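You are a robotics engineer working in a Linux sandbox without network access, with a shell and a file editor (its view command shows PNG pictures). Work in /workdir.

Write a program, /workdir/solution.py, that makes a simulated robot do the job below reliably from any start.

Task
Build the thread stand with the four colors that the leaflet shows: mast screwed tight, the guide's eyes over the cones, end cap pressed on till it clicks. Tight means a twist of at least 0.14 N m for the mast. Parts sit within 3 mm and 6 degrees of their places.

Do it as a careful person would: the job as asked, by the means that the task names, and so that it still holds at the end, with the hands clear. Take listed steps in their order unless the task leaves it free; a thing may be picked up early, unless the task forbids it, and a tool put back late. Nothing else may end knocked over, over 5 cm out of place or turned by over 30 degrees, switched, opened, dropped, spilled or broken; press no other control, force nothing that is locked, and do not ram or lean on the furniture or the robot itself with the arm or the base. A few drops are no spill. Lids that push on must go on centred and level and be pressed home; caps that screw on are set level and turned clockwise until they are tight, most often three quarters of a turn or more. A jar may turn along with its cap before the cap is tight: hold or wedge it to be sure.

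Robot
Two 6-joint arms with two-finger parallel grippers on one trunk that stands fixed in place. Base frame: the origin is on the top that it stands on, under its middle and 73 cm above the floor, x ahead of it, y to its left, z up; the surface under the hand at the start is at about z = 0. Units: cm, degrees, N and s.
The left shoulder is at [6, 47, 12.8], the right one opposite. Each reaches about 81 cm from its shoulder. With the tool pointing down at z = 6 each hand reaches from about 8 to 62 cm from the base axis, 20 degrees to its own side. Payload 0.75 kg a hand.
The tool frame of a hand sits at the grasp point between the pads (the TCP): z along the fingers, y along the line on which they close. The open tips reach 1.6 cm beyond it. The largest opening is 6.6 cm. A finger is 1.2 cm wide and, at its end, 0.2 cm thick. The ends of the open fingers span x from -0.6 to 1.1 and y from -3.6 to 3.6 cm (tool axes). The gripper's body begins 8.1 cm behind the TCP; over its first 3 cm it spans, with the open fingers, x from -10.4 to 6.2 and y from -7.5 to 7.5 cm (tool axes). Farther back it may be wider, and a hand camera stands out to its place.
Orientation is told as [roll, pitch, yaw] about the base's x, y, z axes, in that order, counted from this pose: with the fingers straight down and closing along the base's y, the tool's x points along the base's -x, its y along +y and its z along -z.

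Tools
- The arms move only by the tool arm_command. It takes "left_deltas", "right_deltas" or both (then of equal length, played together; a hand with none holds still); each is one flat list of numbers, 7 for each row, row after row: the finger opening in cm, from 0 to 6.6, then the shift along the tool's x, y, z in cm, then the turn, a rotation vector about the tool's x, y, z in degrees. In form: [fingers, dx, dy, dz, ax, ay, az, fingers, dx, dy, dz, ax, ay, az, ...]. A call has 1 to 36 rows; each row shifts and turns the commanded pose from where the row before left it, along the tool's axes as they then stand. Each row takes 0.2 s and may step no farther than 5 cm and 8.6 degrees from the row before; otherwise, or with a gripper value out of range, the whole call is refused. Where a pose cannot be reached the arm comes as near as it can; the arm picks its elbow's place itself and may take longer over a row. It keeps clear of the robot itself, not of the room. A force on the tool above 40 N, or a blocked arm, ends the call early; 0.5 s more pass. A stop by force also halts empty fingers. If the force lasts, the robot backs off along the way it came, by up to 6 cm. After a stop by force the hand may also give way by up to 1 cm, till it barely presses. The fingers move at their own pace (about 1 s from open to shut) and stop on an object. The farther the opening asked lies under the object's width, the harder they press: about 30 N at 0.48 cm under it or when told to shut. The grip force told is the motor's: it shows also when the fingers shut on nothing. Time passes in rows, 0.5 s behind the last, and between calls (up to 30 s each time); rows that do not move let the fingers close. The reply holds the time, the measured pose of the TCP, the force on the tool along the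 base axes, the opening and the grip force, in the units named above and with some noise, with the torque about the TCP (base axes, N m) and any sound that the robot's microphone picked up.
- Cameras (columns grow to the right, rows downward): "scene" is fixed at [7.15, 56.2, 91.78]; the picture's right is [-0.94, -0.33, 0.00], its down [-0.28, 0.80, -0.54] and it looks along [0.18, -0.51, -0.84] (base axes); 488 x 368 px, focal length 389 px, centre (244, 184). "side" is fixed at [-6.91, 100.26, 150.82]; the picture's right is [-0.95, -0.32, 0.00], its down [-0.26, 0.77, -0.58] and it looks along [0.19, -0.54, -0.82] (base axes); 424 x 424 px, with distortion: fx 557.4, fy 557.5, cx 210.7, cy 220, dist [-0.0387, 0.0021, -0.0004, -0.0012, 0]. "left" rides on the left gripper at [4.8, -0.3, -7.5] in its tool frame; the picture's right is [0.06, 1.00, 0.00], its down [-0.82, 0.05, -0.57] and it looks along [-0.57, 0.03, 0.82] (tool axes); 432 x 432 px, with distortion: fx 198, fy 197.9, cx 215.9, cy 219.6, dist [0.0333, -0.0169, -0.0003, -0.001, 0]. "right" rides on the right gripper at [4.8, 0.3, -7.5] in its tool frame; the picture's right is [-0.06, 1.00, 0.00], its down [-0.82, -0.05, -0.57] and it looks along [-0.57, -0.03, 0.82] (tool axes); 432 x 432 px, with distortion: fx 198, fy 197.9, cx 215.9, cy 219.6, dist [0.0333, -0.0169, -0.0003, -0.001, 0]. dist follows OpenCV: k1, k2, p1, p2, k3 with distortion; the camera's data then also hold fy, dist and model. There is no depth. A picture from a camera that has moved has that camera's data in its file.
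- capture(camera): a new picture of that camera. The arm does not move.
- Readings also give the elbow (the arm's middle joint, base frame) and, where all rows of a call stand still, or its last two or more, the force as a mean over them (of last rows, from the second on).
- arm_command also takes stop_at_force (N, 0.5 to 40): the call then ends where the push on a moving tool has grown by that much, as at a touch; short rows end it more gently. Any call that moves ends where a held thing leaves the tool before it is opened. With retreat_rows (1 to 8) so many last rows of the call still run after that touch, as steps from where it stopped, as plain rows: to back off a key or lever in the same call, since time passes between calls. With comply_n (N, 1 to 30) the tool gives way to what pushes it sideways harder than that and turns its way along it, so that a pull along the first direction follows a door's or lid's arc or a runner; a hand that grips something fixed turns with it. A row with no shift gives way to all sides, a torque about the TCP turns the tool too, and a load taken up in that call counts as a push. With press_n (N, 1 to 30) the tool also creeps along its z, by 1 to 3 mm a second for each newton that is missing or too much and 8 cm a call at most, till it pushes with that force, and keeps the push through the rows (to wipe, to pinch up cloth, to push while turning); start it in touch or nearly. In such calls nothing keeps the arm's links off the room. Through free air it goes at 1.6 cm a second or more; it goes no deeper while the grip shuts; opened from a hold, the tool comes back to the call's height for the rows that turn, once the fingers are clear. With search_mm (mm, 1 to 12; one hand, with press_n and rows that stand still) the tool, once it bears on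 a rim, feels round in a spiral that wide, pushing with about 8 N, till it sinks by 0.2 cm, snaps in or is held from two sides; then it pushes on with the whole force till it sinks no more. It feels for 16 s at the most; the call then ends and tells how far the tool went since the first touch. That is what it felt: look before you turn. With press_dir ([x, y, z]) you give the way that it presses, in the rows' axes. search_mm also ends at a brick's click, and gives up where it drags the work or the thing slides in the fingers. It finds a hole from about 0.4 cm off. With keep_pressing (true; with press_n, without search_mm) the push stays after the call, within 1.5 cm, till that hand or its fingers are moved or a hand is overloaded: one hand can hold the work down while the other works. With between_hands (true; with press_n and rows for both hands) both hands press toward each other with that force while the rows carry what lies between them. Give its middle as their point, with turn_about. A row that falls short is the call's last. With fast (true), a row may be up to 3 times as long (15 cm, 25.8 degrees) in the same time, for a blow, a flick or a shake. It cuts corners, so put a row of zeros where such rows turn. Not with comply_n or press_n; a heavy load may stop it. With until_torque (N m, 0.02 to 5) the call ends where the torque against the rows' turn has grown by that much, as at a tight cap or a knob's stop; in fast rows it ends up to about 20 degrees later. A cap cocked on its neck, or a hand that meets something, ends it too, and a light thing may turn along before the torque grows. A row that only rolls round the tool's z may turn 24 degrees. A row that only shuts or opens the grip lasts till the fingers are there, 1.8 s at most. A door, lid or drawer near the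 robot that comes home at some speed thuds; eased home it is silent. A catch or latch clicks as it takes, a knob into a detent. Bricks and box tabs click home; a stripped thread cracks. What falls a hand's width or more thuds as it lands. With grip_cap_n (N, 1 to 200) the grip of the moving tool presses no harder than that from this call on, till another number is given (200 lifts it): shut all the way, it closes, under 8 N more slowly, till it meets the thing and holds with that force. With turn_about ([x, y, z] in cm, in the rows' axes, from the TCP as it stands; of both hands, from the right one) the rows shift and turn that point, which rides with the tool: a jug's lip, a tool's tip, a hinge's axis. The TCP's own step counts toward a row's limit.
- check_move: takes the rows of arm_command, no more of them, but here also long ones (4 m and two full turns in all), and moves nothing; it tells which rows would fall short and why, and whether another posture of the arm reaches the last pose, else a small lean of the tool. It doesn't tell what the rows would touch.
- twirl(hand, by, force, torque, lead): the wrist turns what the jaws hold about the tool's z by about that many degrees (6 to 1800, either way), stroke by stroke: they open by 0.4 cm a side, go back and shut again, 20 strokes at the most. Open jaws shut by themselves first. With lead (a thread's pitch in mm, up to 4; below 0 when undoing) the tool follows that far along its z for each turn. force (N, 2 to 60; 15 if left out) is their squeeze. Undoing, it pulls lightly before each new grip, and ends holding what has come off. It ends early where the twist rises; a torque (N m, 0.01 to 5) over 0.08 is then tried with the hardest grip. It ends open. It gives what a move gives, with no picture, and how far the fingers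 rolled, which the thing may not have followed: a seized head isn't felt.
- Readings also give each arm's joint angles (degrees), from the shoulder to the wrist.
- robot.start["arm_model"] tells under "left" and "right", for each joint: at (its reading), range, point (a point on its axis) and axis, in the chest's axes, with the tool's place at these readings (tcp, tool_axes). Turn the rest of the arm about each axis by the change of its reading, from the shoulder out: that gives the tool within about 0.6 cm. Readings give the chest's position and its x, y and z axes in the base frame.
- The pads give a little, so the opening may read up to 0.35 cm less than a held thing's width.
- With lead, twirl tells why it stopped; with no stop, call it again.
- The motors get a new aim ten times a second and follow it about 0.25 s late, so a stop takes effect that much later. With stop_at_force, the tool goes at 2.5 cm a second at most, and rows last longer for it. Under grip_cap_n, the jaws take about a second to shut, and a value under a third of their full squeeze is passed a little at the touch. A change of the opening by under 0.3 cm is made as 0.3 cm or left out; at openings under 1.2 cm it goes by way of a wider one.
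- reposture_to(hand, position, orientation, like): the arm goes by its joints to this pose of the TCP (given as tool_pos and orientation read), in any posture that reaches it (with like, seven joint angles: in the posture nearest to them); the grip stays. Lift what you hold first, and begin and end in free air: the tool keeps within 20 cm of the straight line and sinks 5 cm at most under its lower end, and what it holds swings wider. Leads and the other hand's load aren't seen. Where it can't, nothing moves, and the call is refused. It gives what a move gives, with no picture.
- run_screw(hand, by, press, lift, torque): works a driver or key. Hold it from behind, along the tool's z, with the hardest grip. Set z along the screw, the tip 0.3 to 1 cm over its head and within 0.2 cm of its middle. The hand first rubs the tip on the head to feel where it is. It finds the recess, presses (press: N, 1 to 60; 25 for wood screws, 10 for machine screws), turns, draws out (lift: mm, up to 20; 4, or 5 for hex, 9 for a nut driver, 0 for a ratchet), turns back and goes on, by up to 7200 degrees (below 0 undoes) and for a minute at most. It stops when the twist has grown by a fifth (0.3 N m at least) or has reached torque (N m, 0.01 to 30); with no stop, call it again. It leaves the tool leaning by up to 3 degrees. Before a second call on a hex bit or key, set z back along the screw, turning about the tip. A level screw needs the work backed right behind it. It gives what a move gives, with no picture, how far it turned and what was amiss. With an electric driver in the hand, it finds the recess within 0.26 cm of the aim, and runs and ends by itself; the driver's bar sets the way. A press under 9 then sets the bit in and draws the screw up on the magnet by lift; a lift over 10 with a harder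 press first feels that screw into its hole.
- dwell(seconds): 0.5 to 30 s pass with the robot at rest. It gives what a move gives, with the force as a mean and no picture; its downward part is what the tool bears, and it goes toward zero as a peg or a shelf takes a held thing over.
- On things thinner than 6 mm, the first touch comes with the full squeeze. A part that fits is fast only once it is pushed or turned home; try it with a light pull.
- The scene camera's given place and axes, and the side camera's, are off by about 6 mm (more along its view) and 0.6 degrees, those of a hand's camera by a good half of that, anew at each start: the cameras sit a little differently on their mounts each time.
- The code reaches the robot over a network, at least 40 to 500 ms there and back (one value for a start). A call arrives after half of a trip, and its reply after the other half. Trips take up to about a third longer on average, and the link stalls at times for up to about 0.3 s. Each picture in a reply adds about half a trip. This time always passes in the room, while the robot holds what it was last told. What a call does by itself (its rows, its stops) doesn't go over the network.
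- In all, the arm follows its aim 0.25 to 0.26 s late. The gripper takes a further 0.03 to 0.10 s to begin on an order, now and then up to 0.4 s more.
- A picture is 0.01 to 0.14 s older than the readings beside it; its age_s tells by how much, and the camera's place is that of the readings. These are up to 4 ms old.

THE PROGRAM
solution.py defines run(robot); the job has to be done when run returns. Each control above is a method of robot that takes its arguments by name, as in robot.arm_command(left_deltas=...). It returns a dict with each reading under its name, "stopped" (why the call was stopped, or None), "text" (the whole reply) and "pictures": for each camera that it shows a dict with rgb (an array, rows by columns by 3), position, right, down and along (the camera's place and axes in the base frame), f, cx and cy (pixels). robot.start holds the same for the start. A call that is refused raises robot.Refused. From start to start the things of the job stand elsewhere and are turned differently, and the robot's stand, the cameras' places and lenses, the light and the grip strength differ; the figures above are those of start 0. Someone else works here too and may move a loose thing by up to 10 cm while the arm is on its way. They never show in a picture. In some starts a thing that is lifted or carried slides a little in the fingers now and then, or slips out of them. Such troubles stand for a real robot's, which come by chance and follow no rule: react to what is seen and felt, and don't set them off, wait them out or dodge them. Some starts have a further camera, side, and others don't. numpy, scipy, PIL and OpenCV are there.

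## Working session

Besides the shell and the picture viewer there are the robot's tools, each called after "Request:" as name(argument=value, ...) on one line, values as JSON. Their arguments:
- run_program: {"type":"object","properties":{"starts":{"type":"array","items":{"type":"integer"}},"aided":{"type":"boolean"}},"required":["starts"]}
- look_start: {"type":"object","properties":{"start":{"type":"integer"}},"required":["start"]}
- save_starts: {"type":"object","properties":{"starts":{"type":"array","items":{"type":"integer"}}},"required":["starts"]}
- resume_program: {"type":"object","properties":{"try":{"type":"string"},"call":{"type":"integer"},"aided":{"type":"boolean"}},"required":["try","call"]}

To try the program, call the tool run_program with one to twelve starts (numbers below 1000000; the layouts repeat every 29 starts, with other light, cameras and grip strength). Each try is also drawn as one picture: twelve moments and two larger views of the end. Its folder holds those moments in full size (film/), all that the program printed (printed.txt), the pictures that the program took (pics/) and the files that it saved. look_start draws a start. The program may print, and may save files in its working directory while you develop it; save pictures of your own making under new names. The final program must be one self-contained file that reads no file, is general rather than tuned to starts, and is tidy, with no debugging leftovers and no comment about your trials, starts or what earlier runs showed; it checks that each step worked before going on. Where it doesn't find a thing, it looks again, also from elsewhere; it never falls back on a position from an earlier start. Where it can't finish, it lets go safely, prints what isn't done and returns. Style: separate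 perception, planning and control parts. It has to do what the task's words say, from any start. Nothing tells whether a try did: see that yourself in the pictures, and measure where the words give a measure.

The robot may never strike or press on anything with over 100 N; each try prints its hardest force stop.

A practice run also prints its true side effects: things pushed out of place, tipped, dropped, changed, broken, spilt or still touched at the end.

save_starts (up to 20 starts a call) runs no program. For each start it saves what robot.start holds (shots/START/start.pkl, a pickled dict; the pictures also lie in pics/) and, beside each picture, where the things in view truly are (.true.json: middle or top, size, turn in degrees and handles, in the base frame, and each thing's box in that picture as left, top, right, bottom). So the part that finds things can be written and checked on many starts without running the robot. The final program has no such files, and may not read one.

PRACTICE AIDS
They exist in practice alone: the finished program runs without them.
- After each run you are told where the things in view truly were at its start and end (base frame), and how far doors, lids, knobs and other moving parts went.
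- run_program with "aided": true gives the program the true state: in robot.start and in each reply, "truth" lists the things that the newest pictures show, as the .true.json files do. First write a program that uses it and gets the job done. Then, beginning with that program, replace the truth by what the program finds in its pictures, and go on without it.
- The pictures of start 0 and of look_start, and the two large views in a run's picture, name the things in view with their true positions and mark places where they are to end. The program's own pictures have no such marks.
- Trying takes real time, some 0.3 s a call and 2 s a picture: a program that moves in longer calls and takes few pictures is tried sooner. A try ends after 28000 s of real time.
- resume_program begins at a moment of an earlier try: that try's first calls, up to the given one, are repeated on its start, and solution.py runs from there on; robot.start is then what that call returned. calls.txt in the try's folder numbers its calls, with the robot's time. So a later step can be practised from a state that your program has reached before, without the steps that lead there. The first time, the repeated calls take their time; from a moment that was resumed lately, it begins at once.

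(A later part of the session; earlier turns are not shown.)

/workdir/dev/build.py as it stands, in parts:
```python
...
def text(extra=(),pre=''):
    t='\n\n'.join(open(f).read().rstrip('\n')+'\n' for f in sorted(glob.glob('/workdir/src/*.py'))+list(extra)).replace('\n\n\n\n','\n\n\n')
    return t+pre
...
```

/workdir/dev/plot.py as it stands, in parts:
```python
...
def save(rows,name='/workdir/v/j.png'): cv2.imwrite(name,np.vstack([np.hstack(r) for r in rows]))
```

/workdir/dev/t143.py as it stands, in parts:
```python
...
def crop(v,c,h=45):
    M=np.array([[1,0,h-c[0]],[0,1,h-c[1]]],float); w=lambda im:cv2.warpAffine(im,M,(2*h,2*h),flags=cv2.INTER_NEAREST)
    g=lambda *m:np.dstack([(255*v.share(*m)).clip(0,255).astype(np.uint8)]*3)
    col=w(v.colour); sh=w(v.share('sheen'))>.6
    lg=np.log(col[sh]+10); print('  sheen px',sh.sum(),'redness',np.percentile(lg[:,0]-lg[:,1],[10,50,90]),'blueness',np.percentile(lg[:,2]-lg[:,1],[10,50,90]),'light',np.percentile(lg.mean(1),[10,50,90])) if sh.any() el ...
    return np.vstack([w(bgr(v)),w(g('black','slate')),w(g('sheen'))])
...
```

Request:
run_program(starts=[206,207,208,209,210,211,212,213,214,215,216,217])

```text
start 206: the program ran to its end; ended at 794 s after 490 calls; force stops 0; side effects: none; picture: runs/074_start206/film.png
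truly, at the start (base frame, cm): cone stand base middle [26.2, -3.4, 4.8], turned -113.0 degrees; cone holder middle [26.0, 19.0, 3.0], turned -90.0 degrees; cone holder middle [43.2, 32.2, 3.0], turned -110.0 degrees; cone holder middle [34.8, 19.0, 3.0], turned -90.0 degrees; cone holder middle [43.6, 24.0, 3.0], turned 112.0 degrees; blue thread cone middle [41.0, -34.3, 6.1], turned -14.0 degrees; white thread cone middle [26.0, -24.5, 6.1], turned -90.0 degrees; black thread cone middle [33.5, -55.9, 2.2], turned -172.0 degrees; beige thread cone middle [35.0, -24.5, 6.1], turned -90.0 degrees; thread guide middle [43.2, -3.0, 1.6], turned -90.0 degrees; mast middle [27.0, 36.8, 13.8], turned -90.0 degrees; end cap middle [40.2, 40.1, 1.9], turned 90.0 degrees; red thread cone middle [26.0, -33.5, 6.1], turned -90.0 degrees; green work board middle [34.5, -3.0, 0.5], turned -90.0 degrees; leaflet middle [60.6, 7.0, 13.3], turned -90.0 degrees; peg block middle [27.0, 36.8, 2.5], turned -90.0 degrees
truly, at the end (base frame, cm): cone stand base middle [26.2, -3.5, 4.8], turned -114.0 degrees; cone holder middle [25.4, 1.0, 4.6], turned -119.0 degrees; cone holder middle [22.3, -6.0, 4.6], turned -152.0 degrees; cone holder middle [28.4, 7.8, 4.6], turned -112.0 degrees; cone holder middle [19.4, -12.8, 4.6], turned 43.0 degrees; blue thread cone middle [28.3, 7.8, 8.1], turned 40.0 degrees; white thread cone middle [25.5, 1.0, 8.1], turned -64.0 degrees; black thread cone middle [22.3, -6.1, 8.1], turned 135.0 degrees; beige thread cone middle [19.5, -12.6, 8.1], turned -56.0 degrees; thread guide middle [26.9, -3.9, 24.4], turned -114.0 degrees; mast middle [29.5, -5.0, 15.0], turned -117.0 degrees; end cap middle [29.5, -5.0, 26.1], turned 49.0 degrees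; red thread cone middle [26.0, -33.5, 6.1], turned -90.0 degrees; peg block middle [27.0, 36.8, 2.5], turned -90.0 degrees
The leaflet shows: blue, white, black, beige
The thread stand is built.

start 207: the program ran to its end; ended at 725 s after 481 calls; force stops 0; side effects: none; picture: runs/074_start207/film.png
truly, at the start (base frame, cm): cone stand base middle [25.8, 1.4, 4.8], turned -76.0 degrees; cone holder middle [26.0, 24.0, 3.0], turned -90.0 degrees; cone holder middle [26.0, 32.8, 3.0], turned -90.0 degrees; cone holder middle [34.8, 24.0, 3.0], turned -90.0 degrees; cone holder middle [37.6, 43.9, 3.0], turned 85.0 degrees; blue thread cone middle [39.9, -35.3, 6.1], turned 146.0 degrees; white thread cone middle [26.0, -19.5, 6.1], turned -90.0 degrees; black thread cone middle [30.9, -39.8, 6.1], turned 17.0 degrees; beige thread cone middle [35.0, -19.5, 6.1], turned -90.0 degrees; thread guide middle [43.2, 2.0, 1.6], turned -90.0 degrees; mast middle [27.0, 41.8, 13.8], turned -90.0 degrees; end cap middle [42.9, 28.4, 1.9], turned -132.0 degrees; green work board middle [34.5, 2.0, 0.5], turned -90.0 degrees; red thread cone middle [26.0, -28.5, 6.1], turned -90.0 degrees; peg block middle [27.0, 41.8, 2.5], turned -90.0 degrees; leaflet middle [63.5, 5.0, 13.3], turned -90.0 degrees
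truly, at the end (base frame, cm): cone stand base middle [25.8, 1.4, 4.8], turned -76.0 degrees; cone holder middle [22.5, 4.5, 4.6], turned -107.0 degrees; cone holder middle [24.3, -2.9, 4.6], turned -100.0 degrees; cone holder middle [20.6, 11.7, 4.6], turned -118.0 degrees; cone holder middle [26.1, -10.1, 4.6], turned 156.0 degrees; blue thread cone middle [20.4, 11.7, 8.1], turned -84.0 degrees; white thread cone middle [22.5, 4.6, 8.1], turned -65.0 degrees; black thread cone middle [24.3, -2.9, 8.1], turned 70.0 degrees; beige thread cone middle [25.9, -10.0, 8.1], turned -60.0 degrees; thread guide middle [26.6, 1.6, 24.4], turned -77.0 degrees; mast middle [29.4, 2.3, 15.0], turned -144.0 degrees; end cap middle [29.4, 2.3, 26.1], turned 177.0 degrees; red thread cone middle [26.0, -28.5, 6.1], turned -90.0 degrees; peg block middle [27.0, 41.8, 2.5], turned -90.0 degrees
The leaflet shows: blue, white, black, beige
The thread stand is built.

start 208: the program ran to its end; ended at 784 s after 457 calls; force stops 0; side effects: none; picture: runs/074_start208/film.png
truly, at the start (base frame, cm): cone stand base middle [27.3, 2.3, 4.8], turned 92.0 degrees; cone holder middle [36.2, 44.4, 3.0], turned 6.0 degrees; cone holder middle [26.0, 32.8, 3.0], turned -90.0 degrees; cone holder middle [34.8, 24.0, 3.0], turned -90.0 degrees; cone holder middle [44.2, 26.0, 3.0], turned -127.0 degrees; blue thread cone middle [43.2, -24.9, 6.1], turned 41.0 degrees; white thread cone middle [26.0, -19.5, 6.1], turned -90.0 degrees; black thread cone middle [37.8, -38.8, 6.1], turned 123.0 degrees; beige thread cone middle [35.0, -19.5, 6.1], turned -90.0 degrees; thread guide middle [43.2, 2.0, 1.6], turned -90.0 degrees; mast middle [27.0, 41.8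, 13.8], turned -90.0 degrees; end cap middle [43.9, 39.5, 1.9], turned -49.0 degrees; green work board middle [34.5, 2.0, 0.5], turned -90.0 degrees; red thread cone middle [26.0, -28.5, 6.1], turned -90.0 degrees; leaflet middle [62.6, 5.2, 13.3], turned -89.0 degrees; peg block middle [27.0, 41.8, 2.5], turned -90.0 degrees
truly, at the end (base frame, cm): cone stand base middle [27.3, 2.3, 4.8], turned 92.0 degrees; cone holder middle [29.4, 13.6, 4.6], turned 67.0 degrees; cone holder middle [29.6, 6.1, 4.6], turned -93.0 degrees; cone holder middle [30.2, -8.9, 4.6], turned -102.0 degrees; cone holder middle [29.9, -1.3, 4.6], turned -169.0 degrees; blue thread cone middle [30.2, -8.9, 8.1], turned 95.0 degrees; white thread cone middle [29.9, -1.5, 8.1], turned -65.0 degrees; black thread cone middle [29.8, 6.2, 8.1], turned 117.0 degrees; beige thread cone middle [29.3, 13.5, 8.1], turned 93.0 degrees; thread guide middle [26.4, 2.2, 24.4], turned 90.0 degrees; mast middle [23.6, 2.2, 15.0], turned -103.0 degrees; end cap middle [23.6, 2.2, 26.1], turned -84.0 degrees; red thread cone middle [26.0, -28.5, 6.1], turned -90.0 degrees; peg block middle [27.0, 41.8, 2.5], turned -90.0 degrees
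The leaflet shows: blue, white, black, beige
beige cone: the beige cone is no longer where it was
The thread stand is built.

start 209: the program ran to its end; ended at 836 s after 491 calls; force stops 0; side effects: none; picture: runs/074_start209/film.png
truly, at the start (base frame, cm): cone stand base middle [22.4, 1.9, 4.6], turned -123.0 degrees; cone holder middle [26.0, 24.0, 3.0], turned -90.0 degrees; cone holder middle [39.6, 40.5, 3.0], turned 20.0 degrees; cone holder middle [34.8, 24.0, 3.0], turned -90.0 degrees; cone holder middle [43.0, 29.9, 3.0], turned -169.0 degrees; blue thread cone middle [39.3, -34.9, 6.1], turned 34.0 degrees; white thread cone middle [26.0, -19.5, 6.1], turned -90.0 degrees; black thread cone middle [33.9, -51.5, 2.2], turned -151.0 degrees; beige thread cone middle [35.0, -19.5, 6.1], turned -90.0 degrees; thread guide middle [43.2, 2.0, 1.6], turned -90.0 degrees; mast middle [27.0, 41.8, 13.8], turned -90.0 degrees; end cap middle [35.0, 32.3, 1.9], turned 79.0 degrees; red thread cone middle [26.0, -28.5, 6.1], turned -90.0 degrees; green work board middle [34.5, 2.0, 0.5], turned -90.0 degrees; leaflet middle [59.7, 10.7, 13.3], turned -90.0 degrees; peg block middle [27.0, 41.8, 2.5], turned -90.0 degrees
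truly, at the end (base frame, cm): cone stand base middle [22.4, 1.9, 4.6], turned -123.0 degrees; cone holder middle [26.5, 12.6, 4.6], turned -113.0 degrees; cone holder middle [14.2, -6.2, 3.8], turned -72.0 degrees; cone holder middle [22.4, 6.4, 4.4], turned -142.0 degrees; cone holder middle [18.2, 0.2, 4.1], turned 131.0 degrees; blue thread cone middle [26.2, 12.7, 8.2], turned 83.0 degrees; white thread cone middle [22.1, 6.5, 7.9], turned -60.0 degrees; black thread cone middle [17.9, 0.2, 7.6], turned 153.0 degrees; beige thread cone middle [13.8, -6.1, 7.4], turned -47.0 degrees; thread guide middle [21.8, 1.5, 24.2], turned -123.0 degrees; mast middle [24.9, -0.1, 15.0], turned 82.0 degrees; end cap middle [24.1, -0.1, 26.1], turned 4.0 degrees; red thread cone middle [26.0, -28.5, 6.1], turned -90.0 degrees; peg block middle [27.0, 41.8, 2.5], turned -90.0 degrees
The leaflet shows: blue, white, black, beige
cone holder: the cone holder is no longer where it was
The thread stand is built.

start 210: the program ran to its end; ended at 681 s after 438 calls; force stops 0; side effects: none; picture: runs/074_start210/film.png
truly, at the start (base frame, cm): cone stand base middle [23.4, -0.5, 4.6], turned 130.0 degrees; cone holder middle [34.1, 29.2, 3.0], turned 51.0 degrees; cone holder middle [35.3, 48.0, 2.7], turned -73.0 degrees; cone holder middle [34.3, 21.1, 3.0], turned -3.0 degrees; cone holder middle [44.6, 42.9, 3.0], turned -34.0 degrees; blue thread cone middle [45.9, -24.8, 6.1], turned -13.0 degrees; white thread cone middle [31.3, -40.4, 6.1], turned -1.0 degrees; black thread cone middle [40.0, -37.7, 6.1], turned -162.0 degrees; beige thread cone middle [35.7, -19.8, 6.1], turned -89.0 degrees; thread guide middle [44.4, 23.1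, 1.6], turned 91.0 degrees; mast middle [27.1, 41.4, 13.8], turned -89.0 degrees; end cap middle [33.1, 39.1, 1.9], turned -123.0 degrees; red thread cone middle [26.8, -28.9, 6.1], turned -89.0 degrees; green work board middle [35.0, 1.7, 0.5], turned -89.0 degrees; leaflet middle [61.9, 15.3, 13.3], turned -85.0 degrees; peg block middle [27.1, 41.4, 2.5], turned -89.0 degrees
truly, at the end (base frame, cm): cone stand base middle [23.2, -0.6, 4.6], turned 131.0 degrees; cone holder middle [27.5, -1.7, 4.4], turned 17.0 degrees; cone holder middle [17.6, 9.5, 4.1], turned -177.0 degrees; cone holder middle [32.6, -7.3, 4.6], turned -33.0 degrees; cone holder middle [22.6, 3.9, 4.3], turned -103.0 degrees; blue thread cone middle [32.5, -7.4, 8.2], turned 16.0 degrees; white thread cone middle [27.6, -1.7, 8.0], turned 90.0 degrees; black thread cone middle [22.5, 4.0, 7.8], turned 172.0 degrees; beige thread cone middle [17.5, 9.6, 7.7], turned -46.0 degrees; thread guide middle [21.9, -1.3, 24.1], turned 131.0 degrees; mast middle [20.1, -3.0, 14.6], turned -134.0 degrees; end cap middle [19.7, -3.0, 25.8], turned -173.0 degrees; red thread cone middle [26.8, -29.0, 6.1], turned -89.0 degrees; peg block middle [27.1, 41.3, 2.5], turned -89.0 degrees
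The leaflet shows: blue, white, black, beige
The thread stand is built.

start 211: the program ran to its end; ended at 814 s after 463 calls; force stops 0; side effects: none; picture: runs/074_start211/film.png
truly, at the start (base frame, cm): cone stand base middle [29.8, 7.0, 4.8], turned -90.0 degrees; cone holder middle [26.0, 29.0, 3.0], turned -90.0 degrees; cone holder middle [26.0, 37.8, 3.0], turned -90.0 degrees; cone holder middle [34.8, 29.0, 3.0], turned -90.0 degrees; cone holder middle [42.6, 53.3, 2.7], turned 93.0 degrees; blue thread cone middle [40.5, -25.8, 6.1], turned -40.0 degrees; white thread cone middle [26.0, -14.5, 6.1], turned -90.0 degrees; black thread cone middle [33.1, -36.2, 6.1], turned 179.0 degrees; beige thread cone middle [35.0, -14.5, 6.1], turned -90.0 degrees; thread guide middle [43.2, 7.0, 1.6], turned -90.0 degrees; mast middle [27.0, 46.8, 13.8], turned -90.0 degrees; end cap middle [44.7, 37.6, 1.9], turned 162.0 degrees; peg block middle [27.0, 46.8, 2.5], turned -90.0 degrees; leaflet middle [61.9, 18.8, 13.3], turned -87.0 degrees; red thread cone middle [26.0, -23.5, 6.1], turned -90.0 degrees; green work board middle [34.5, 7.0, 0.5], turned -90.0 degrees
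truly, at the end (base frame, cm): cone stand base middle [29.8, 7.1, 4.8], turned -90.0 degrees; cone holder middle [27.2, 10.9, 4.6], turned -108.0 degrees; cone holder middle [27.3, -4.1, 4.6], turned 174.0 degrees; cone holder middle [27.2, 18.3, 4.6], turned -111.0 degrees; cone holder middle [27.2, 3.3, 4.6], turned 6.0 degrees; blue thread cone middle [27.3, 18.2, 8.1], turned 31.0 degrees; white thread cone middle [27.3, 11.0, 8.1], turned 1.0 degrees; black thread cone middle [27.1, 3.4, 8.1], turned -141.0 degrees; beige thread cone middle [27.4, -4.0, 8.1], turned -81.0 degrees; thread guide middle [30.6, 7.1, 24.4], turned -90.0 degrees; mast middle [33.5, 7.1, 15.0], turned -151.0 degrees; end cap middle [33.5, 7.1, 26.1], turned 85.0 degrees; red thread cone middle [26.0, -23.5, 6.1], turned -90.0 degrees; peg block middle [27.0, 46.8, 2.5], turned -90.0 degrees; green work board middle [34.5, 7.0, 0.5], turned -90.0 degrees
The leaflet shows: blue, white, black, beige
The thread stand is built.

start 212: the program ran to its end; ended at 659 s after 408 calls; force stops 0; side effects: none; picture: runs/074_start212/film.png
truly, at the start (base frame, cm): cone stand base middle [29.8, 7.0, 4.8], turned -90.0 degrees; cone holder middle [26.0, 29.0, 3.0], turned -90.0 degrees; cone holder middle [26.0, 37.8, 3.0], turned -90.0 degrees; cone holder middle [35.3, 27.0, 3.0], turned 11.0 degrees; cone holder middle [43.0, 51.4, 3.0], turned -91.0 degrees; blue thread cone middle [33.3, -25.0, 6.1], turned -2.0 degrees; white thread cone middle [47.4, -17.2, 6.1], turned 55.0 degrees; black thread cone middle [44.3, -25.6, 6.1], turned -172.0 degrees; beige thread cone middle [35.0, -14.5, 6.1], turned -90.0 degrees; thread guide middle [43.2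, 7.0, 1.6], turned -90.0 degrees; mast middle [27.0, 46.8, 13.8], turned -90.0 degrees; end cap middle [40.0, 43.1, 1.9], turned -10.0 degrees; green work board middle [34.5, 7.0, 0.5], turned -90.0 degrees; red thread cone middle [26.0, -23.5, 6.1], turned -90.0 degrees; leaflet middle [59.9, 22.9, 13.3], turned -88.0 degrees; peg block middle [27.0, 46.8, 2.5], turned -90.0 degrees
truly, at the end (base frame, cm): cone stand base middle [29.8, 7.0, 4.8], turned -90.0 degrees; cone holder middle [27.4, 18.3, 4.6], turned -96.0 degrees; cone holder middle [27.3, -4.3, 4.6], turned -169.0 degrees; cone holder middle [27.3, 10.8, 4.6], turned -21.0 degrees; cone holder middle [27.3, 3.3, 4.6], turned -170.0 degrees; blue thread cone middle [27.3, 18.3, 8.1], turned 104.0 degrees; white thread cone middle [27.4, 10.9, 8.1], turned 172.0 degrees; black thread cone middle [27.4, 3.3, 8.1], turned -140.0 degrees; beige thread cone middle [27.3, -4.3, 8.1], turned -85.0 degrees; thread guide middle [30.7, 6.9, 24.4], turned -89.0 degrees; mast middle [33.5, 7.0, 15.0], turned -169.0 degrees; end cap middle [33.5, 7.0, 26.1], turned -54.0 degrees; red thread cone middle [26.0, -23.5, 6.1], turned -90.0 degrees; peg block middle [27.0, 46.8, 2.5], turned -90.0 degrees
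The leaflet shows: blue, white, black, beige
The thread stand is built.

start 213: the program ran to its end; ended at 704 s after 413 calls; force stops 0; side effects: none; picture: runs/074_start213/film.png
truly, at the start (base frame, cm): cone stand base middle [23.0, 0.4, 4.6], turned 123.0 degrees; cone holder middle [43.7, 34.1, 3.0], turned 103.0 degrees; cone holder middle [26.0, 32.8, 3.0], turned -90.0 degrees; cone holder middle [34.8, 24.0, 3.0], turned -90.0 degrees; cone holder middle [36.0, 33.4, 3.0], turned -19.0 degrees; blue thread cone middle [44.2, -26.1, 6.1], turned 30.0 degrees; white thread cone middle [37.0, -38.9, 6.1], turned -47.0 degrees; black thread cone middle [26.0, -37.5, 6.1], turned -90.0 degrees; beige thread cone middle [35.0, -19.5, 6.1], turned -90.0 degrees; thread guide middle [43.2, 2.0, 1.6], turned -90.0 degrees; mast middle [27.0, 41.8, 13.8], turned -90.0 degrees; end cap middle [43.2, 26.7, 1.9], turned -140.0 degrees; red thread cone middle [26.0, -28.5, 6.1], turned -90.0 degrees; green work board middle [34.5, 2.0, 0.5], turned -90.0 degrees; leaflet middle [61.2, 18.6, 13.3], turned -85.0 degrees; peg block middle [27.0, 41.8, 2.5], turned -90.0 degrees
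truly, at the end (base frame, cm): cone stand base middle [22.8, 0.4, 4.6], turned 124.0 degrees; cone holder middle [27.0, -1.3, 4.5], turned 81.0 degrees; cone holder middle [18.6, 11.1, 4.2], turned 162.0 degrees; cone holder middle [31.3, -7.5, 4.6], turned -92.0 degrees; cone holder middle [22.8, 4.9, 4.3], turned -54.0 degrees; blue thread cone middle [31.1, -7.6, 8.2], turned 53.0 degrees; white thread cone middle [26.8, -1.2, 8.0], turned 38.0 degrees; black thread cone middle [22.8, 5.0, 7.9], turned -158.0 degrees; beige thread cone middle [18.4, 11.2, 7.7], turned -101.0 degrees; thread guide middle [21.3, -0.1, 24.1], turned 125.0 degrees; mast middle [19.4, -1.7, 14.6], turned -153.0 degrees; end cap middle [19.0, -1.7, 25.8], turned 177.0 degrees; red thread cone middle [26.0, -28.5, 6.1], turned -90.0 degrees; peg block middle [27.0, 41.8, 2.5], turned -90.0 degrees
The leaflet shows: blue, white, black, beige
The thread stand is built.

start 214: the program ran to its end; ended at 748 s after 460 calls; force stops 0; side effects: none; picture: runs/074_start214/film.png
truly, at the start (base frame, cm): cone stand base middle [26.0, 1.6, 4.8], turned 72.0 degrees; cone holder middle [44.1, 36.6, 3.0], turned 103.0 degrees; cone holder middle [26.0, 32.8, 3.0], turned -90.0 degrees; cone holder middle [34.8, 24.0, 3.0], turned -90.0 degrees; cone holder middle [40.4, 46.6, 3.0], turned 80.0 degrees; blue thread cone middle [33.1, -32.3, 6.1], turned 99.0 degrees; white thread cone middle [43.6, -29.1, 6.1], turned -146.0 degrees; black thread cone middle [32.2, -41.6, 6.1], turned 92.0 degrees; beige thread cone middle [35.0, -19.5, 6.1], turned -90.0 degrees; thread guide middle [43.4, 4.7, 1.6], turned -93.0 degrees; mast middle [27.0, 41.8, 13.8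], turned -90.0 degrees; end cap middle [41.5, 27.9, 1.9], turned 123.0 degrees; green work board middle [34.5, 2.0, 0.5], turned -90.0 degrees; red thread cone middle [26.0, -28.5, 6.1], turned -90.0 degrees; leaflet middle [62.7, 14.0, 13.3], turned -90.0 degrees; peg block middle [27.0, 41.8, 2.5], turned -90.0 degrees
truly, at the end (base frame, cm): cone stand base middle [26.0, 1.6, 4.8], turned 72.0 degrees; cone holder middle [27.2, -2.7, 4.6], turned 36.0 degrees; cone holder middle [31.9, 11.5, 4.6], turned -169.0 degrees; cone holder middle [24.8, -9.8, 4.6], turned -125.0 degrees; cone holder middle [29.6, 4.3, 4.6], turned 2.0 degrees; blue thread cone middle [24.9, -9.8, 8.1], turned 171.0 degrees; white thread cone middle [27.0, -2.7, 8.1], turned -108.0 degrees; black thread cone middle [29.7, 4.4, 8.1], turned 145.0 degrees; beige thread cone middle [32.0, 11.4, 8.1], turned -34.0 degrees; thread guide middle [25.2, 1.9, 24.4], turned 71.0 degrees; mast middle [22.5, 2.8, 15.0], turned -143.0 degrees; end cap middle [22.5, 2.8, 26.1], turned 86.0 degrees; red thread cone middle [26.0, -28.5, 6.1], turned -90.0 degrees; peg block middle [27.0, 41.8, 2.5], turned -90.0 degrees
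The leaflet shows: blue, white, black, beige
The thread stand is built.

start 215: the program ran to its end; ended at 671 s after 439 calls; force stops 0; side effects: none; picture: runs/074_start215/film.png
truly, at the start (base frame, cm): cone stand base middle [29.8, 2.0, 4.8], turned -90.0 degrees; cone holder middle [26.0, 24.0, 3.0], turned -90.0 degrees; cone holder middle [42.1, 43.2, 3.0], turned 26.0 degrees; cone holder middle [35.5, 22.0, 3.0], turned -144.0 degrees; cone holder middle [46.2, 25.2, 3.0], turned -173.0 degrees; blue thread cone middle [38.5, -28.1, 6.1], turned -62.0 degrees; white thread cone middle [26.0, -19.5, 6.1], turned -90.0 degrees; black thread cone middle [38.6, -38.5, 6.1], turned -50.0 degrees; beige thread cone middle [34.3, -18.1, 6.1], turned 76.0 degrees; thread guide middle [43.2, 2.0, 1.6], turned -90.0 degrees; mast middle [27.0, 41.8, 13.8], turned -90.0 degrees; end cap middle [47.3, 32.9, 1.9], turned -37.0 degrees; red thread cone middle [26.0, -28.5, 6.1], turned -90.0 degrees; green work board middle [34.5, 2.0, 0.5], turned -90.0 degrees; leaflet middle [62.1, 6.5, 13.3], turned -93.0 degrees; peg block middle [27.0, 41.8, 2.5], turned -90.0 degrees
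truly, at the end (base frame, cm): cone stand base middle [29.8, 2.0, 4.8], turned -90.0 degrees; cone holder middle [27.3, -1.7, 4.6], turned -28.0 degrees; cone holder middle [27.3, 5.8, 4.6], turned -170.0 degrees; cone holder middle [27.3, -9.3, 4.6], turned 167.0 degrees; blue thread cone middle [27.3, 13.4, 8.1], turned -175.0 degrees; white thread cone middle [27.4, 5.8, 8.1], turned 15.0 degrees; black thread cone middle [27.3, -1.6, 8.1], turned -1.0 degrees; beige thread cone middle [27.4, -9.3, 8.1], turned 88.0 degrees; thread guide middle [30.6, 1.9, 24.4], turned -90.0 degrees; mast middle [33.5, 2.0, 15.0], turned -127.0 degrees; end cap middle [33.5, 2.0, 26.1], turned -85.0 degrees; red thread cone middle [26.0, -28.5, 6.1], turned -90.0 degrees; peg block middle [27.0, 41.8, 2.5], turned -90.0 degrees
The leaflet shows: blue, white, black, beige
The thread stand is built.

start 216: the program ran to its end; ended at 769 s after 503 calls; force stops 0; side effects: none; picture: runs/074_start216/film.png
truly, at the start (base frame, cm): cone stand base middle [25.6, 3.4, 4.8], turned 89.0 degrees; cone holder middle [44.6, 40.1, 3.0], turned 54.0 degrees; cone holder middle [34.7, 33.1, 3.0], turned 126.0 degrees; cone holder middle [34.8, 24.0, 3.0], turned -90.0 degrees; cone holder middle [35.0, 42.0, 3.0], turned 81.0 degrees; blue thread cone middle [33.2, -50.8, 2.2], turned -153.0 degrees; white thread cone middle [26.0, -19.5, 6.1], turned -90.0 degrees; black thread cone middle [45.6, -25.0, 6.1], turned 73.0 degrees; beige thread cone middle [35.0, -19.5, 6.1], turned -90.0 degrees; thread guide middle [43.2, 2.0, 1.6], turned -90.0 degrees; mast middle [27.0, 41.8, 13.8], turned -90.0 degrees; end cap middle [44.0, 31.1, 1.9], turned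 -81.0 degrees; red thread cone middle [26.0, -28.5, 6.1], turned -90.0 degrees; green work board middle [34.5, 2.0, 0.5], turned -90.0 degrees; peg block middle [27.0, 41.8, 2.5], turned -90.0 degrees; leaflet middle [63.3, 9.2, 13.3], turned -89.0 degrees
truly, at the end (base frame, cm): cone stand base middle [25.5, 3.4, 4.8], turned 88.0 degrees; cone holder middle [27.9, -0.5, 4.6], turned 8.0 degrees; cone holder middle [28.1, 7.1, 4.6], turned 101.0 degrees; cone holder middle [27.7, -7.8, 4.6], turned -112.0 degrees; cone holder middle [28.3, 14.5, 4.6], turned 141.0 degrees; blue thread cone middle [27.7, -7.7, 8.1], turned 84.0 degrees; white thread cone middle [27.8, -0.5, 8.1], turned -69.0 degrees; black thread cone middle [28.0, 7.1, 8.1], turned 77.0 degrees; beige thread cone middle [28.3, 14.5, 8.1], turned -53.0 degrees; thread guide middle [24.7, 3.5, 24.4], turned 89.0 degrees; mast middle [21.8, 3.5, 15.0], turned -147.0 degrees; end cap middle [21.8, 3.5, 26.1], turned -96.0 degrees; red thread cone middle [26.0, -28.5, 6.1], turned -90.0 degrees; peg block middle [27.0, 41.8, 2.5], turned -90.0 degrees
The leaflet shows: blue, white, black, beige
cone holder: the cone holder is no longer where it was
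The thread stand is built.

start 217: the program ran to its end; ended at 869 s after 438 calls; force stops 0; side effects: none; picture: runs/074_start217/film.png
truly, at the start (base frame, cm): cone stand base middle [24.9, 0.8, 4.8], turned 100.0 degrees; cone holder middle [26.0, 24.0, 3.0], turned -90.0 degrees; cone holder middle [45.4, 35.1, 3.0], turned -23.0 degrees; cone holder middle [34.8, 24.0, 3.0], turned -90.0 degrees; cone holder middle [43.1, 46.2, 3.0], turned -159.0 degrees; blue thread cone middle [35.4, -31.2, 6.1], turned 56.0 degrees; white thread cone middle [44.8, -25.1, 6.1], turned 111.0 degrees; black thread cone middle [32.9, -51.3, 2.2], turned -7.0 degrees; beige thread cone middle [35.0, -19.5, 6.1], turned -90.0 degrees; thread guide middle [39.5, -0.3, 1.6], turned 92.0 degrees; mast middle [27.0, 41.8, 13.8], turned -90.0 degrees; end cap middle [36.5, 44.4, 1.9], turned 77.0 degrees; red thread cone middle [26.0, -28.5, 6.1], turned -90.0 degrees; green work board middle [34.5, 2.0, 0.5], turned -90.0 degrees; peg block middle [27.0, 41.8, 2.5], turned -90.0 degrees; leaflet middle [61.5, 10.6, 13.3], turned -87.0 degrees
truly, at the end (base frame, cm): cone stand base middle [24.6, 0.7, 4.8], turned 102.0 degrees; cone holder middle [29.4, -9.7, 4.6], turned -73.0 degrees; cone holder middle [24.8, 12.2, 4.6], turned -99.0 degrees; cone holder middle [27.9, -2.4, 4.6], turned -114.0 degrees; cone holder middle [26.4, 4.8, 4.6], turned 143.0 degrees; blue thread cone middle [29.3, -9.8, 8.1], turned 102.0 degrees; white thread cone middle [28.0, -2.4, 8.1], turned 152.0 degrees; black thread cone middle [26.3, 5.0, 8.1], turned -2.0 degrees; beige thread cone middle [25.0, 12.2, 8.1], turned -60.0 degrees; thread guide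 middle [23.8, 0.6, 24.4], turned 102.0 degrees; mast middle [21.0, 0.0, 15.0], turned -143.0 degrees; end cap middle [21.0, 0.0, 26.1], turned 3.0 degrees; red thread cone middle [26.0, -28.5, 6.1], turned -90.0 degrees; peg block middle [27.0, 41.8, 2.5], turned -90.0 degrees
The leaflet shows: blue, white, black, beige
The thread stand is built.
```

```bash
cd /workdir && md5sum solution.py final_candidate4.py && wc -l solution.py && python3 -m py_compile solution.py && ls runs | grep '^074' && grep -nE "open\(|pickle|truth|imwrite|np\.save|np\.load|start [0-9]+|trial|debug|TODO" solution.py | head -20
```

```text
f8df3e198de7a1726933eb020d08b0e0  solution.py
f8df3e198de7a1726933eb020d08b0e0  final_candidate4.py
2532 solution.py
074_start206
074_start207
074_start208
074_start209
074_start210
074_start211
074_start212
074_start213
074_start214
074_start215
074_start216
074_start217
```

View /workdir/runs/074_start215/film.png

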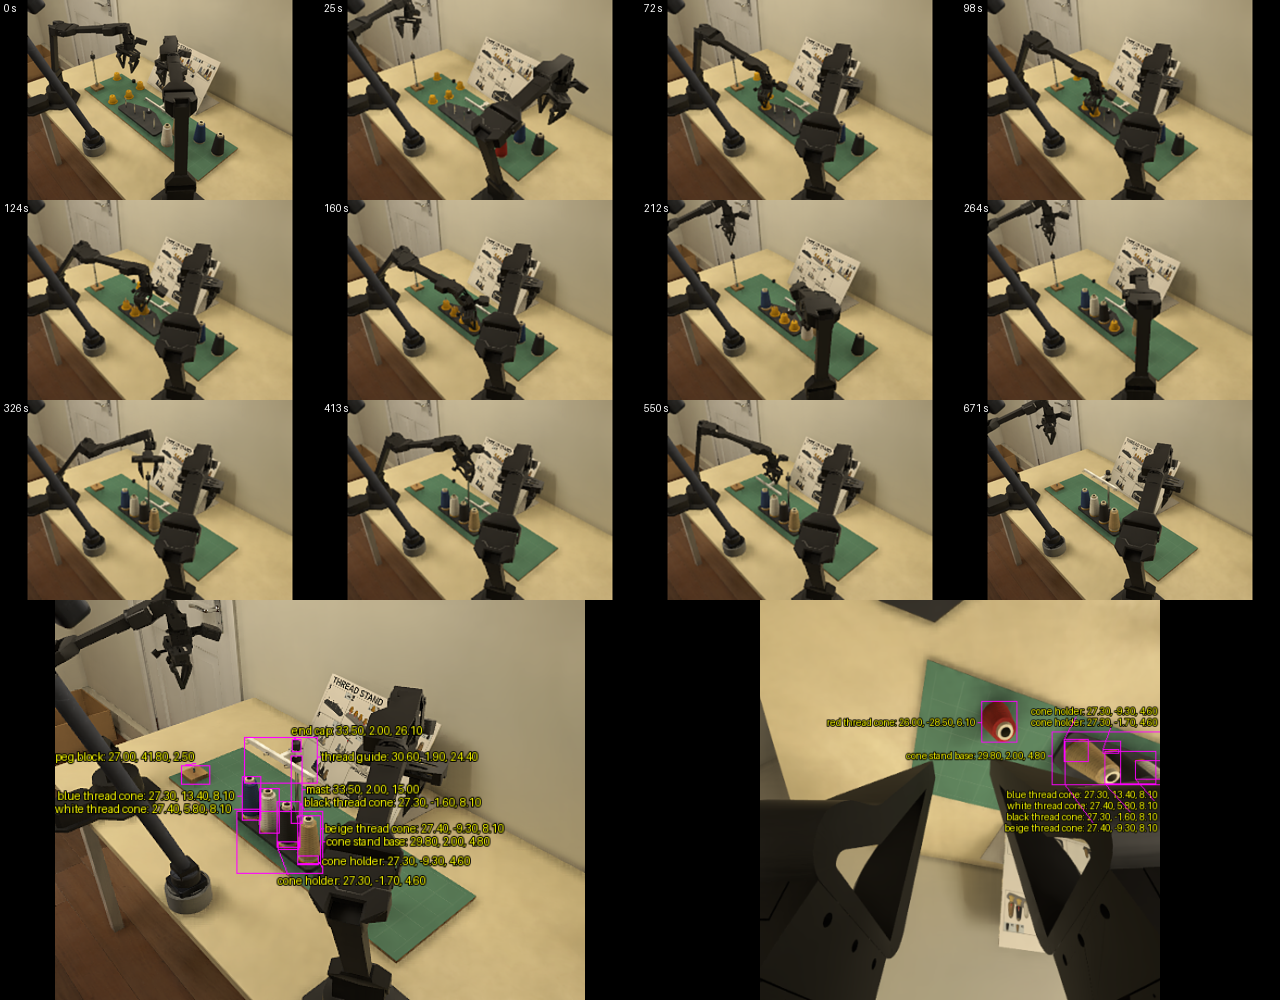

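View /workdir/runs/074_start208/film.png

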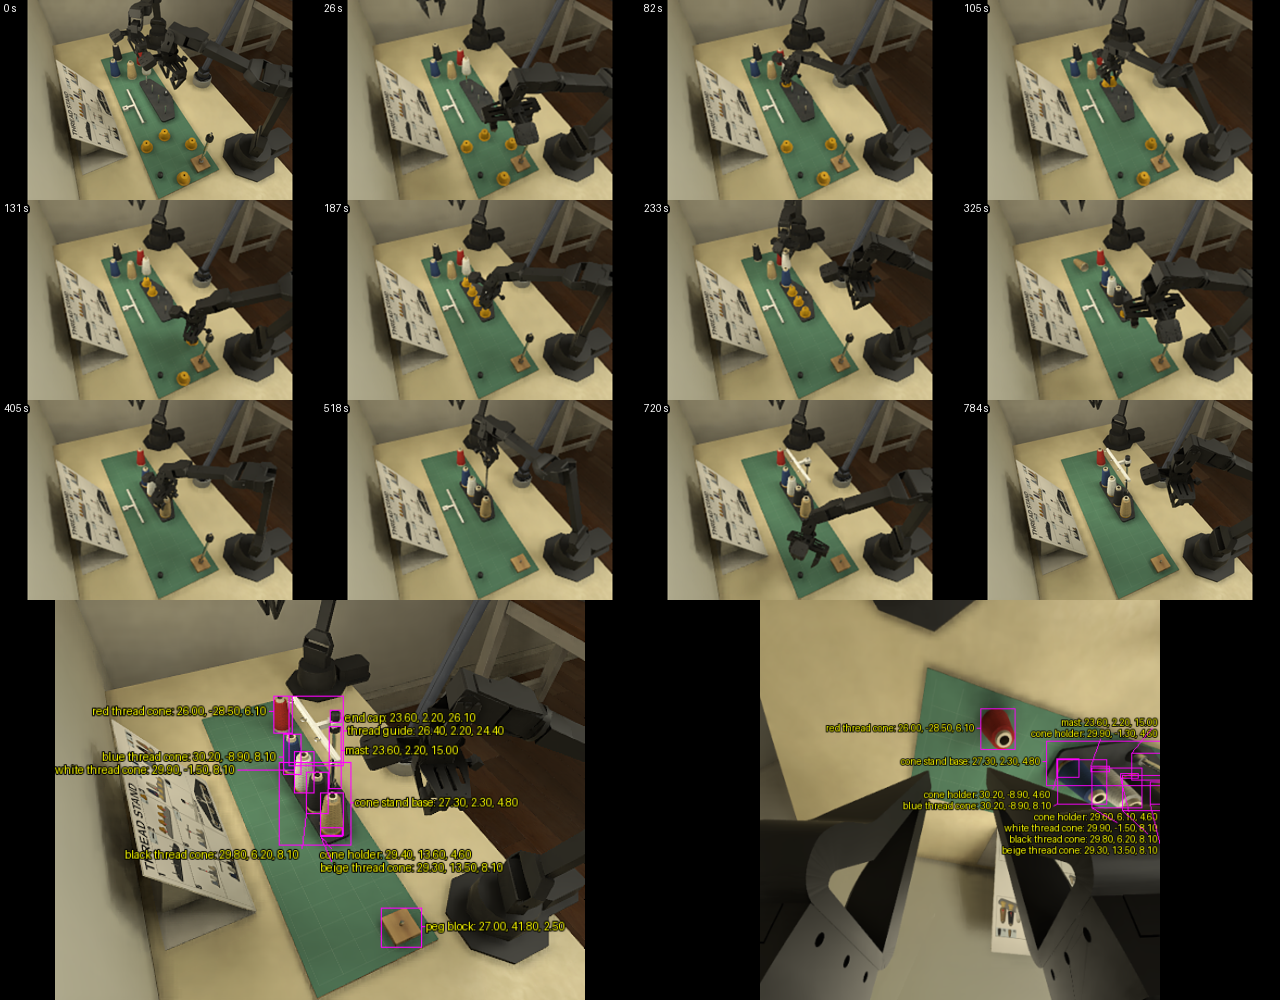

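```bash
cd /workdir/runs/074_start208 && ls . film && ls pics | wc -l && cat printed.txt | head -60 && awk 'NR<=3' calls.txt | cut -c1-250 && wc -l calls.txt
```

```text
.:
calls.txt
film
film.png
pics
printed.txt
solution.py

film:
00_0s.png
01_26s.png
02_82s.png
03_105s.png
04_131s.png
05_187s.png
06_233s.png
07_325s.png
08_405s.png
09_518s.png
10_720s.png
11_784s.png
248
The leaflet shows: blue, white, black, beige
beige cone: the beige cone is no longer where it was
The thread stand is built.
1 0.1 s capture
2 0.4 s capture
3 2.3 s arm_command
457 calls.txt
```

```bash
cd /workdir/runs && for d in 074_start2*; do echo "== $d"; cat $d/printed.txt | cut -c1-200; done
```

```text
== 074_start206
The leaflet shows: blue, white, black, beige
The thread stand is built.
== 074_start207
The leaflet shows: blue, white, black, beige
The thread stand is built.
== 074_start208
The leaflet shows: blue, white, black, beige
beige cone: the beige cone is no longer where it was
The thread stand is built.
== 074_start209
The leaflet shows: blue, white, black, beige
cone holder: the cone holder is no longer where it was
The thread stand is built.
== 074_start210
The leaflet shows: blue, white, black, beige
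The thread stand is built.
== 074_start211
The leaflet shows: blue, white, black, beige
The thread stand is built.
== 074_start212
The leaflet shows: blue, white, black, beige
The thread stand is built.
== 074_start213
The leaflet shows: blue, white, black, beige
The thread stand is built.
== 074_start214
The leaflet shows: blue, white, black, beige
The thread stand is built.
== 074_start215
The leaflet shows: blue, white, black, beige
The thread stand is built.
== 074_start216
The leaflet shows: blue, white, black, beige
cone holder: the cone holder is no longer where it was
The thread stand is built.
== 074_start217
The leaflet shows: blue, white, black, beige
The thread stand is built.
```

```bash
cd /workdir/runs/074_start208 && python3 -c "
from PIL import Image
ims=[Image.open('film/'+n).convert('RGB') for n in ['05_187s.png','06_233s.png','07_325s.png','08_405s.png']]
print(ims[0].size)
w,h=ims[0].size
out=Image.new('RGB',(4*400,480))
for i,im in enumerate(ims):
    out.paste(im.crop((int(w*.15),0,int(w*.15)+int(w*.41),int(h*.652))).resize((400,480),Image.LANCZOS),(i*400,0))
out.save('/workdir/check_208_film.png')
"; ls pics | sed -n 1,248p | tr '\n' ' ' | cut -c1-3500; echo; awk '$2>=180 && $2<=410' calls.txt | tr '\n' ';' | cut -c1-5000
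```

```text
(640, 400)
000_left.json 000_left.png 000_right.json 000_right.png 000_scene.json 000_scene.png 000_side.json 000_side.png 001_left.json 001_left.png 002_right.json 002_right.png 005_left.json 005_left.png 006_right.json 006_right.png 009_left.json 009_left.png 010_right.json 010_right.png 013_left.json 013_left.png 014_right.json 014_right.png 016_left.json 016_left.png 017_right.json 017_right.png 020_left.json 020_left.png 021_right.json 021_right.png 023_left.json 023_left.png 024_right.json 024_right.png 027_left.json 027_left.png 028_right.json 028_right.png 031_left.json 031_left.png 032_right.json 032_right.png 036_left.json 036_left.png 042_left.json 042_left.png 045_left.json 045_left.png 056_left.json 056_left.png 059_left.json 059_left.png 064_left.json 064_left.png 066_left.json 066_left.png 072_left.json 072_left.png 075_left.json 075_left.png 086_left.json 086_left.png 088_left.json 088_left.png 093_left.json 093_left.png 096_left.json 096_left.png 102_left.json 102_left.png 104_left.json 104_left.png 113_left.json 113_left.png 115_left.json 115_left.png 120_left.json 120_left.png 123_left.json 123_left.png 128_left.json 128_left.png 131_left.json 131_left.png 142_left.json 142_left.png 144_left.json 144_left.png 149_left.json 149_left.png 152_right.json 152_right.png 158_right.json 158_right.png 160_right.json 160_right.png 170_right.json 170_right.png 172_right.json 172_right.png 177_right.json 177_right.png 179_right.json 179_right.png 185_right.json 185_right.png 187_right.json 187_right.png 197_right.json 197_right.png 199_right.json 199_right.png 203_right.json 203_right.png 205_right.json 205_right.png 211_right.json 211_right.png 213_right.json 213_right.png 222_right.json 222_right.png 224_right.json 224_right.png 228_right.json 228_right.png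 231_right.json 231_right.png 238_left.json 238_left.png 239_right.json 239_right.png 241_left.json 241_left.png 242_right.json 242_right.png 245_left.json 245_left.png 246_right.json 246_right.png 248_left.json 248_left.png 249_right.json 249_right.png 251_left.json 251_left.png 252_right.json 252_right.png 255_left.json 255_left.png 256_right.json 256_right.png 258_left.json 258_left.png 259_right.json 259_right.png 261_left.json 261_left.png 262_right.json 262_right.png 266_right.json 266_right.png 271_right.json 271_right.png 274_right.json 274_right.png 281_right.json 281_right.png 284_left.json 284_left.png 290_left.json 290_left.png 292_left.json 292_left.png 302_left.json 302_left.png 304_left.json 304_left.png 309_left.json 309_left.png 311_left.json 311_left.png 316_left.json 316_left.png 318_left.json 318_left.png 320_left.json 320_left.png 331_left.json 331_left.png 335_left.json 335_left.png 341_left.json 341_left.png 343_left.json 343_left.png 405_left.json 405_left.png 407_left.json 407_left.png 412_left.json 412_left.png 414_left.json 414_left.png 421_left.json 421_left.png 423_left.json 423_left.png 428_left.json 428_left.png 430_left.json 430_left.png 432_left.json 432_left.png 434_left.json 434_left.png 437_left.json 437_left.png 445_left.json 445_left.png 447_left.json 447_left.png 451_left.json 451_left.png 453_left.json 453_left.png 455_left.json 455_left.png 457_left.json 457_left.png 460_left.json 460_left.png 465_left.json 465_left.png 467_left.json 467_left.png 477_left.json 477_left.png 479_left.json 479_left.png 483_left.json 483_left.png 485_left.json 485_left.png 502_right.json 502_right.png 

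120 180.2 s arm_command;121 180.5 s capture;122 183.4 s arm_command;123 185.2 s arm_command;124 187.1 s arm_command;125 187.3 s capture;126 191.2 s arm_command;127 194.1 s arm_command;128 194.3 s capture;129 196.2 s arm_command;130 197.2 s arm_command;131 199.3 s arm_command;132 201.2 s arm_command;133 201.5 s capture;134 206.4 s arm_command;135 206.6 s capture;136 208.3 s arm_command;137 209.2 s arm_command;138 210.2 s arm_command;139 211.1 s arm_command;140 212.0 s arm_command;141 213.0 s arm_command;142 213.9 s arm_command;143 214.9 s arm_command;144 215.1 s capture;145 217.6 s arm_command;146 217.8 s capture;147 219.1 s arm_command;148 220.5 s arm_command;149 222.4 s arm_command;150 222.6 s capture;151 226.3 s arm_command;152 226.5 s capture;153 228.5 s arm_command;154 229.4 s arm_command;155 231.4 s arm_command;156 233.3 s arm_command;157 233.6 s capture;158 237.4 s arm_command;159 237.6 s capture;160 239.4 s arm_command;161 240.3 s arm_command;162 241.2 s arm_command;163 242.1 s arm_command;164 243.1 s arm_command;165 244.0 s arm_command;166 244.9 s arm_command;167 245.8 s arm_command;168 246.1 s capture;169 248.6 s arm_command;170 248.8 s capture;171 250.1 s arm_command;172 251.4 s arm_command;173 253.3 s arm_command;174 253.5 s capture;175 258.2 s arm_command;176 258.4 s capture;177 260.2 s arm_command;178 261.2 s arm_command;179 262.7 s arm_command;180 264.7 s arm_command;181 264.9 s capture;182 272.4 s arm_command;183 272.6 s capture;184 274.4 s arm_command;185 275.3 s arm_command;186 276.2 s arm_command;187 277.1 s arm_command;188 278.0 s arm_command;189 278.9 s arm_command;190 279.9 s arm_command;191 280.1 s capture;192 282.7 s arm_command;193 282.9 s capture;194 284.1 s arm_command;195 285.5 s arm_command;196 287.4 s arm_command;197 287.6 s capture;198 291.7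 s arm_command;199 291.9 s capture;200 293.0 s arm_command;201 294.9 s arm_command;202 297.5 s arm_command;203 299.8 s arm_command;204 302.2 s arm_command;205 303.3 s arm_command;206 303.6 s capture;207 303.9 s capture;208 306.6 s arm_command;209 306.8 s capture;210 307.1 s capture;211 313.2 s arm_command;212 313.4 s capture;213 313.9 s capture;214 317.6 s arm_command;215 317.8 s capture;216 318.2 s capture;217 320.5 s arm_command;218 320.7 s capture;219 321.0 s capture;220 325.0 s arm_command;221 325.3 s capture;222 325.6 s capture;223 328.2 s arm_command;224 328.5 s capture;225 328.8 s capture;226 332.9 s arm_command;227 333.1 s capture;228 333.4 s capture;229 339.6 s arm_command;230 345.5 s arm_command;231 345.7 s capture;232 347.6 s arm_command;233 348.8 s arm_command;234 350.8 s arm_command;235 352.8 s arm_command;236 353.0 s capture;237 362.1 s arm_command;238 363.6 s arm_command;239 363.9 s capture;240 365.6 s arm_command;241 367.1 s arm_command;242 368.2 s arm_command;243 369.6 s arm_command;244 371.5 s arm_command;245 371.7 s capture;246 377.2 s arm_command;247 380.6 s arm_command;248 380.9 s capture;249 382.7 s arm_command;250 383.7 s arm_command;251 385.2 s arm_command;252 387.1 s arm_command;253 387.3 s capture;254 390.1 s arm_command;255 390.3 s capture;256 392.1 s arm_command;257 393.0 s arm_command;258 393.9 s arm_command;259 394.8 s arm_command;260 395.7 s arm_command;261 396.6 s arm_command;262 397.6 s arm_command;263 398.4 s arm_command;264 399.4 s arm_command;265 399.6 s capture;266 402.1 s arm_command;267 402.3 s capture;268 403.6 s arm_command;269 404.9 s arm_command;270 406.9 s arm_command;271 407.1 s capture;
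```

View /workdir/check_208_film.png

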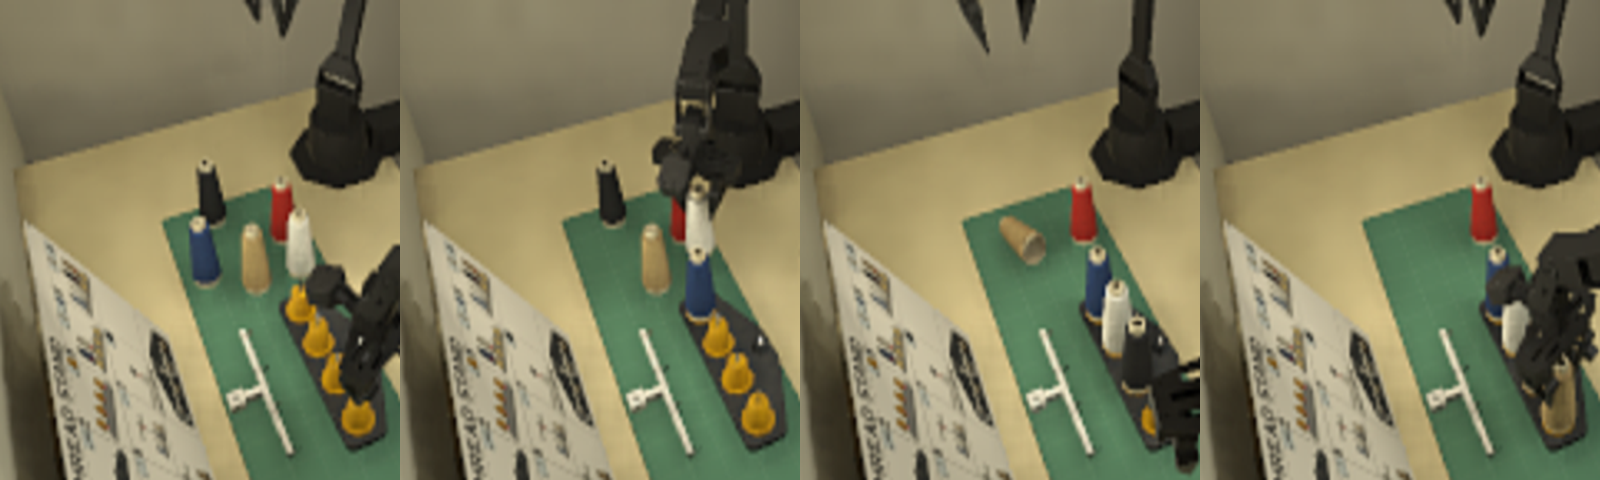

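```bash
cd /workdir/runs/074_start208 && python3 -c "
from PIL import Image, ImageDraw
names=['179_right','185_right','187_right','197_right','199_right','203_right','205_right','211_right','213_right','228_right','231_right','239_right']
out=Image.new('RGB',(4*400,3*400))
for i,n in enumerate(names):
    im=Image.open('pics/'+n+'.png').convert('RGB').resize((400,400),Image.LANCZOS)
    ImageDraw.Draw(im).text((4,4),n,fill=(255,255,0))
    out.paste(im,((i%4)*400,(i//4)*400))
out.save('/workdir/check_208_hand.png')
"
```

```text
(no output)
```

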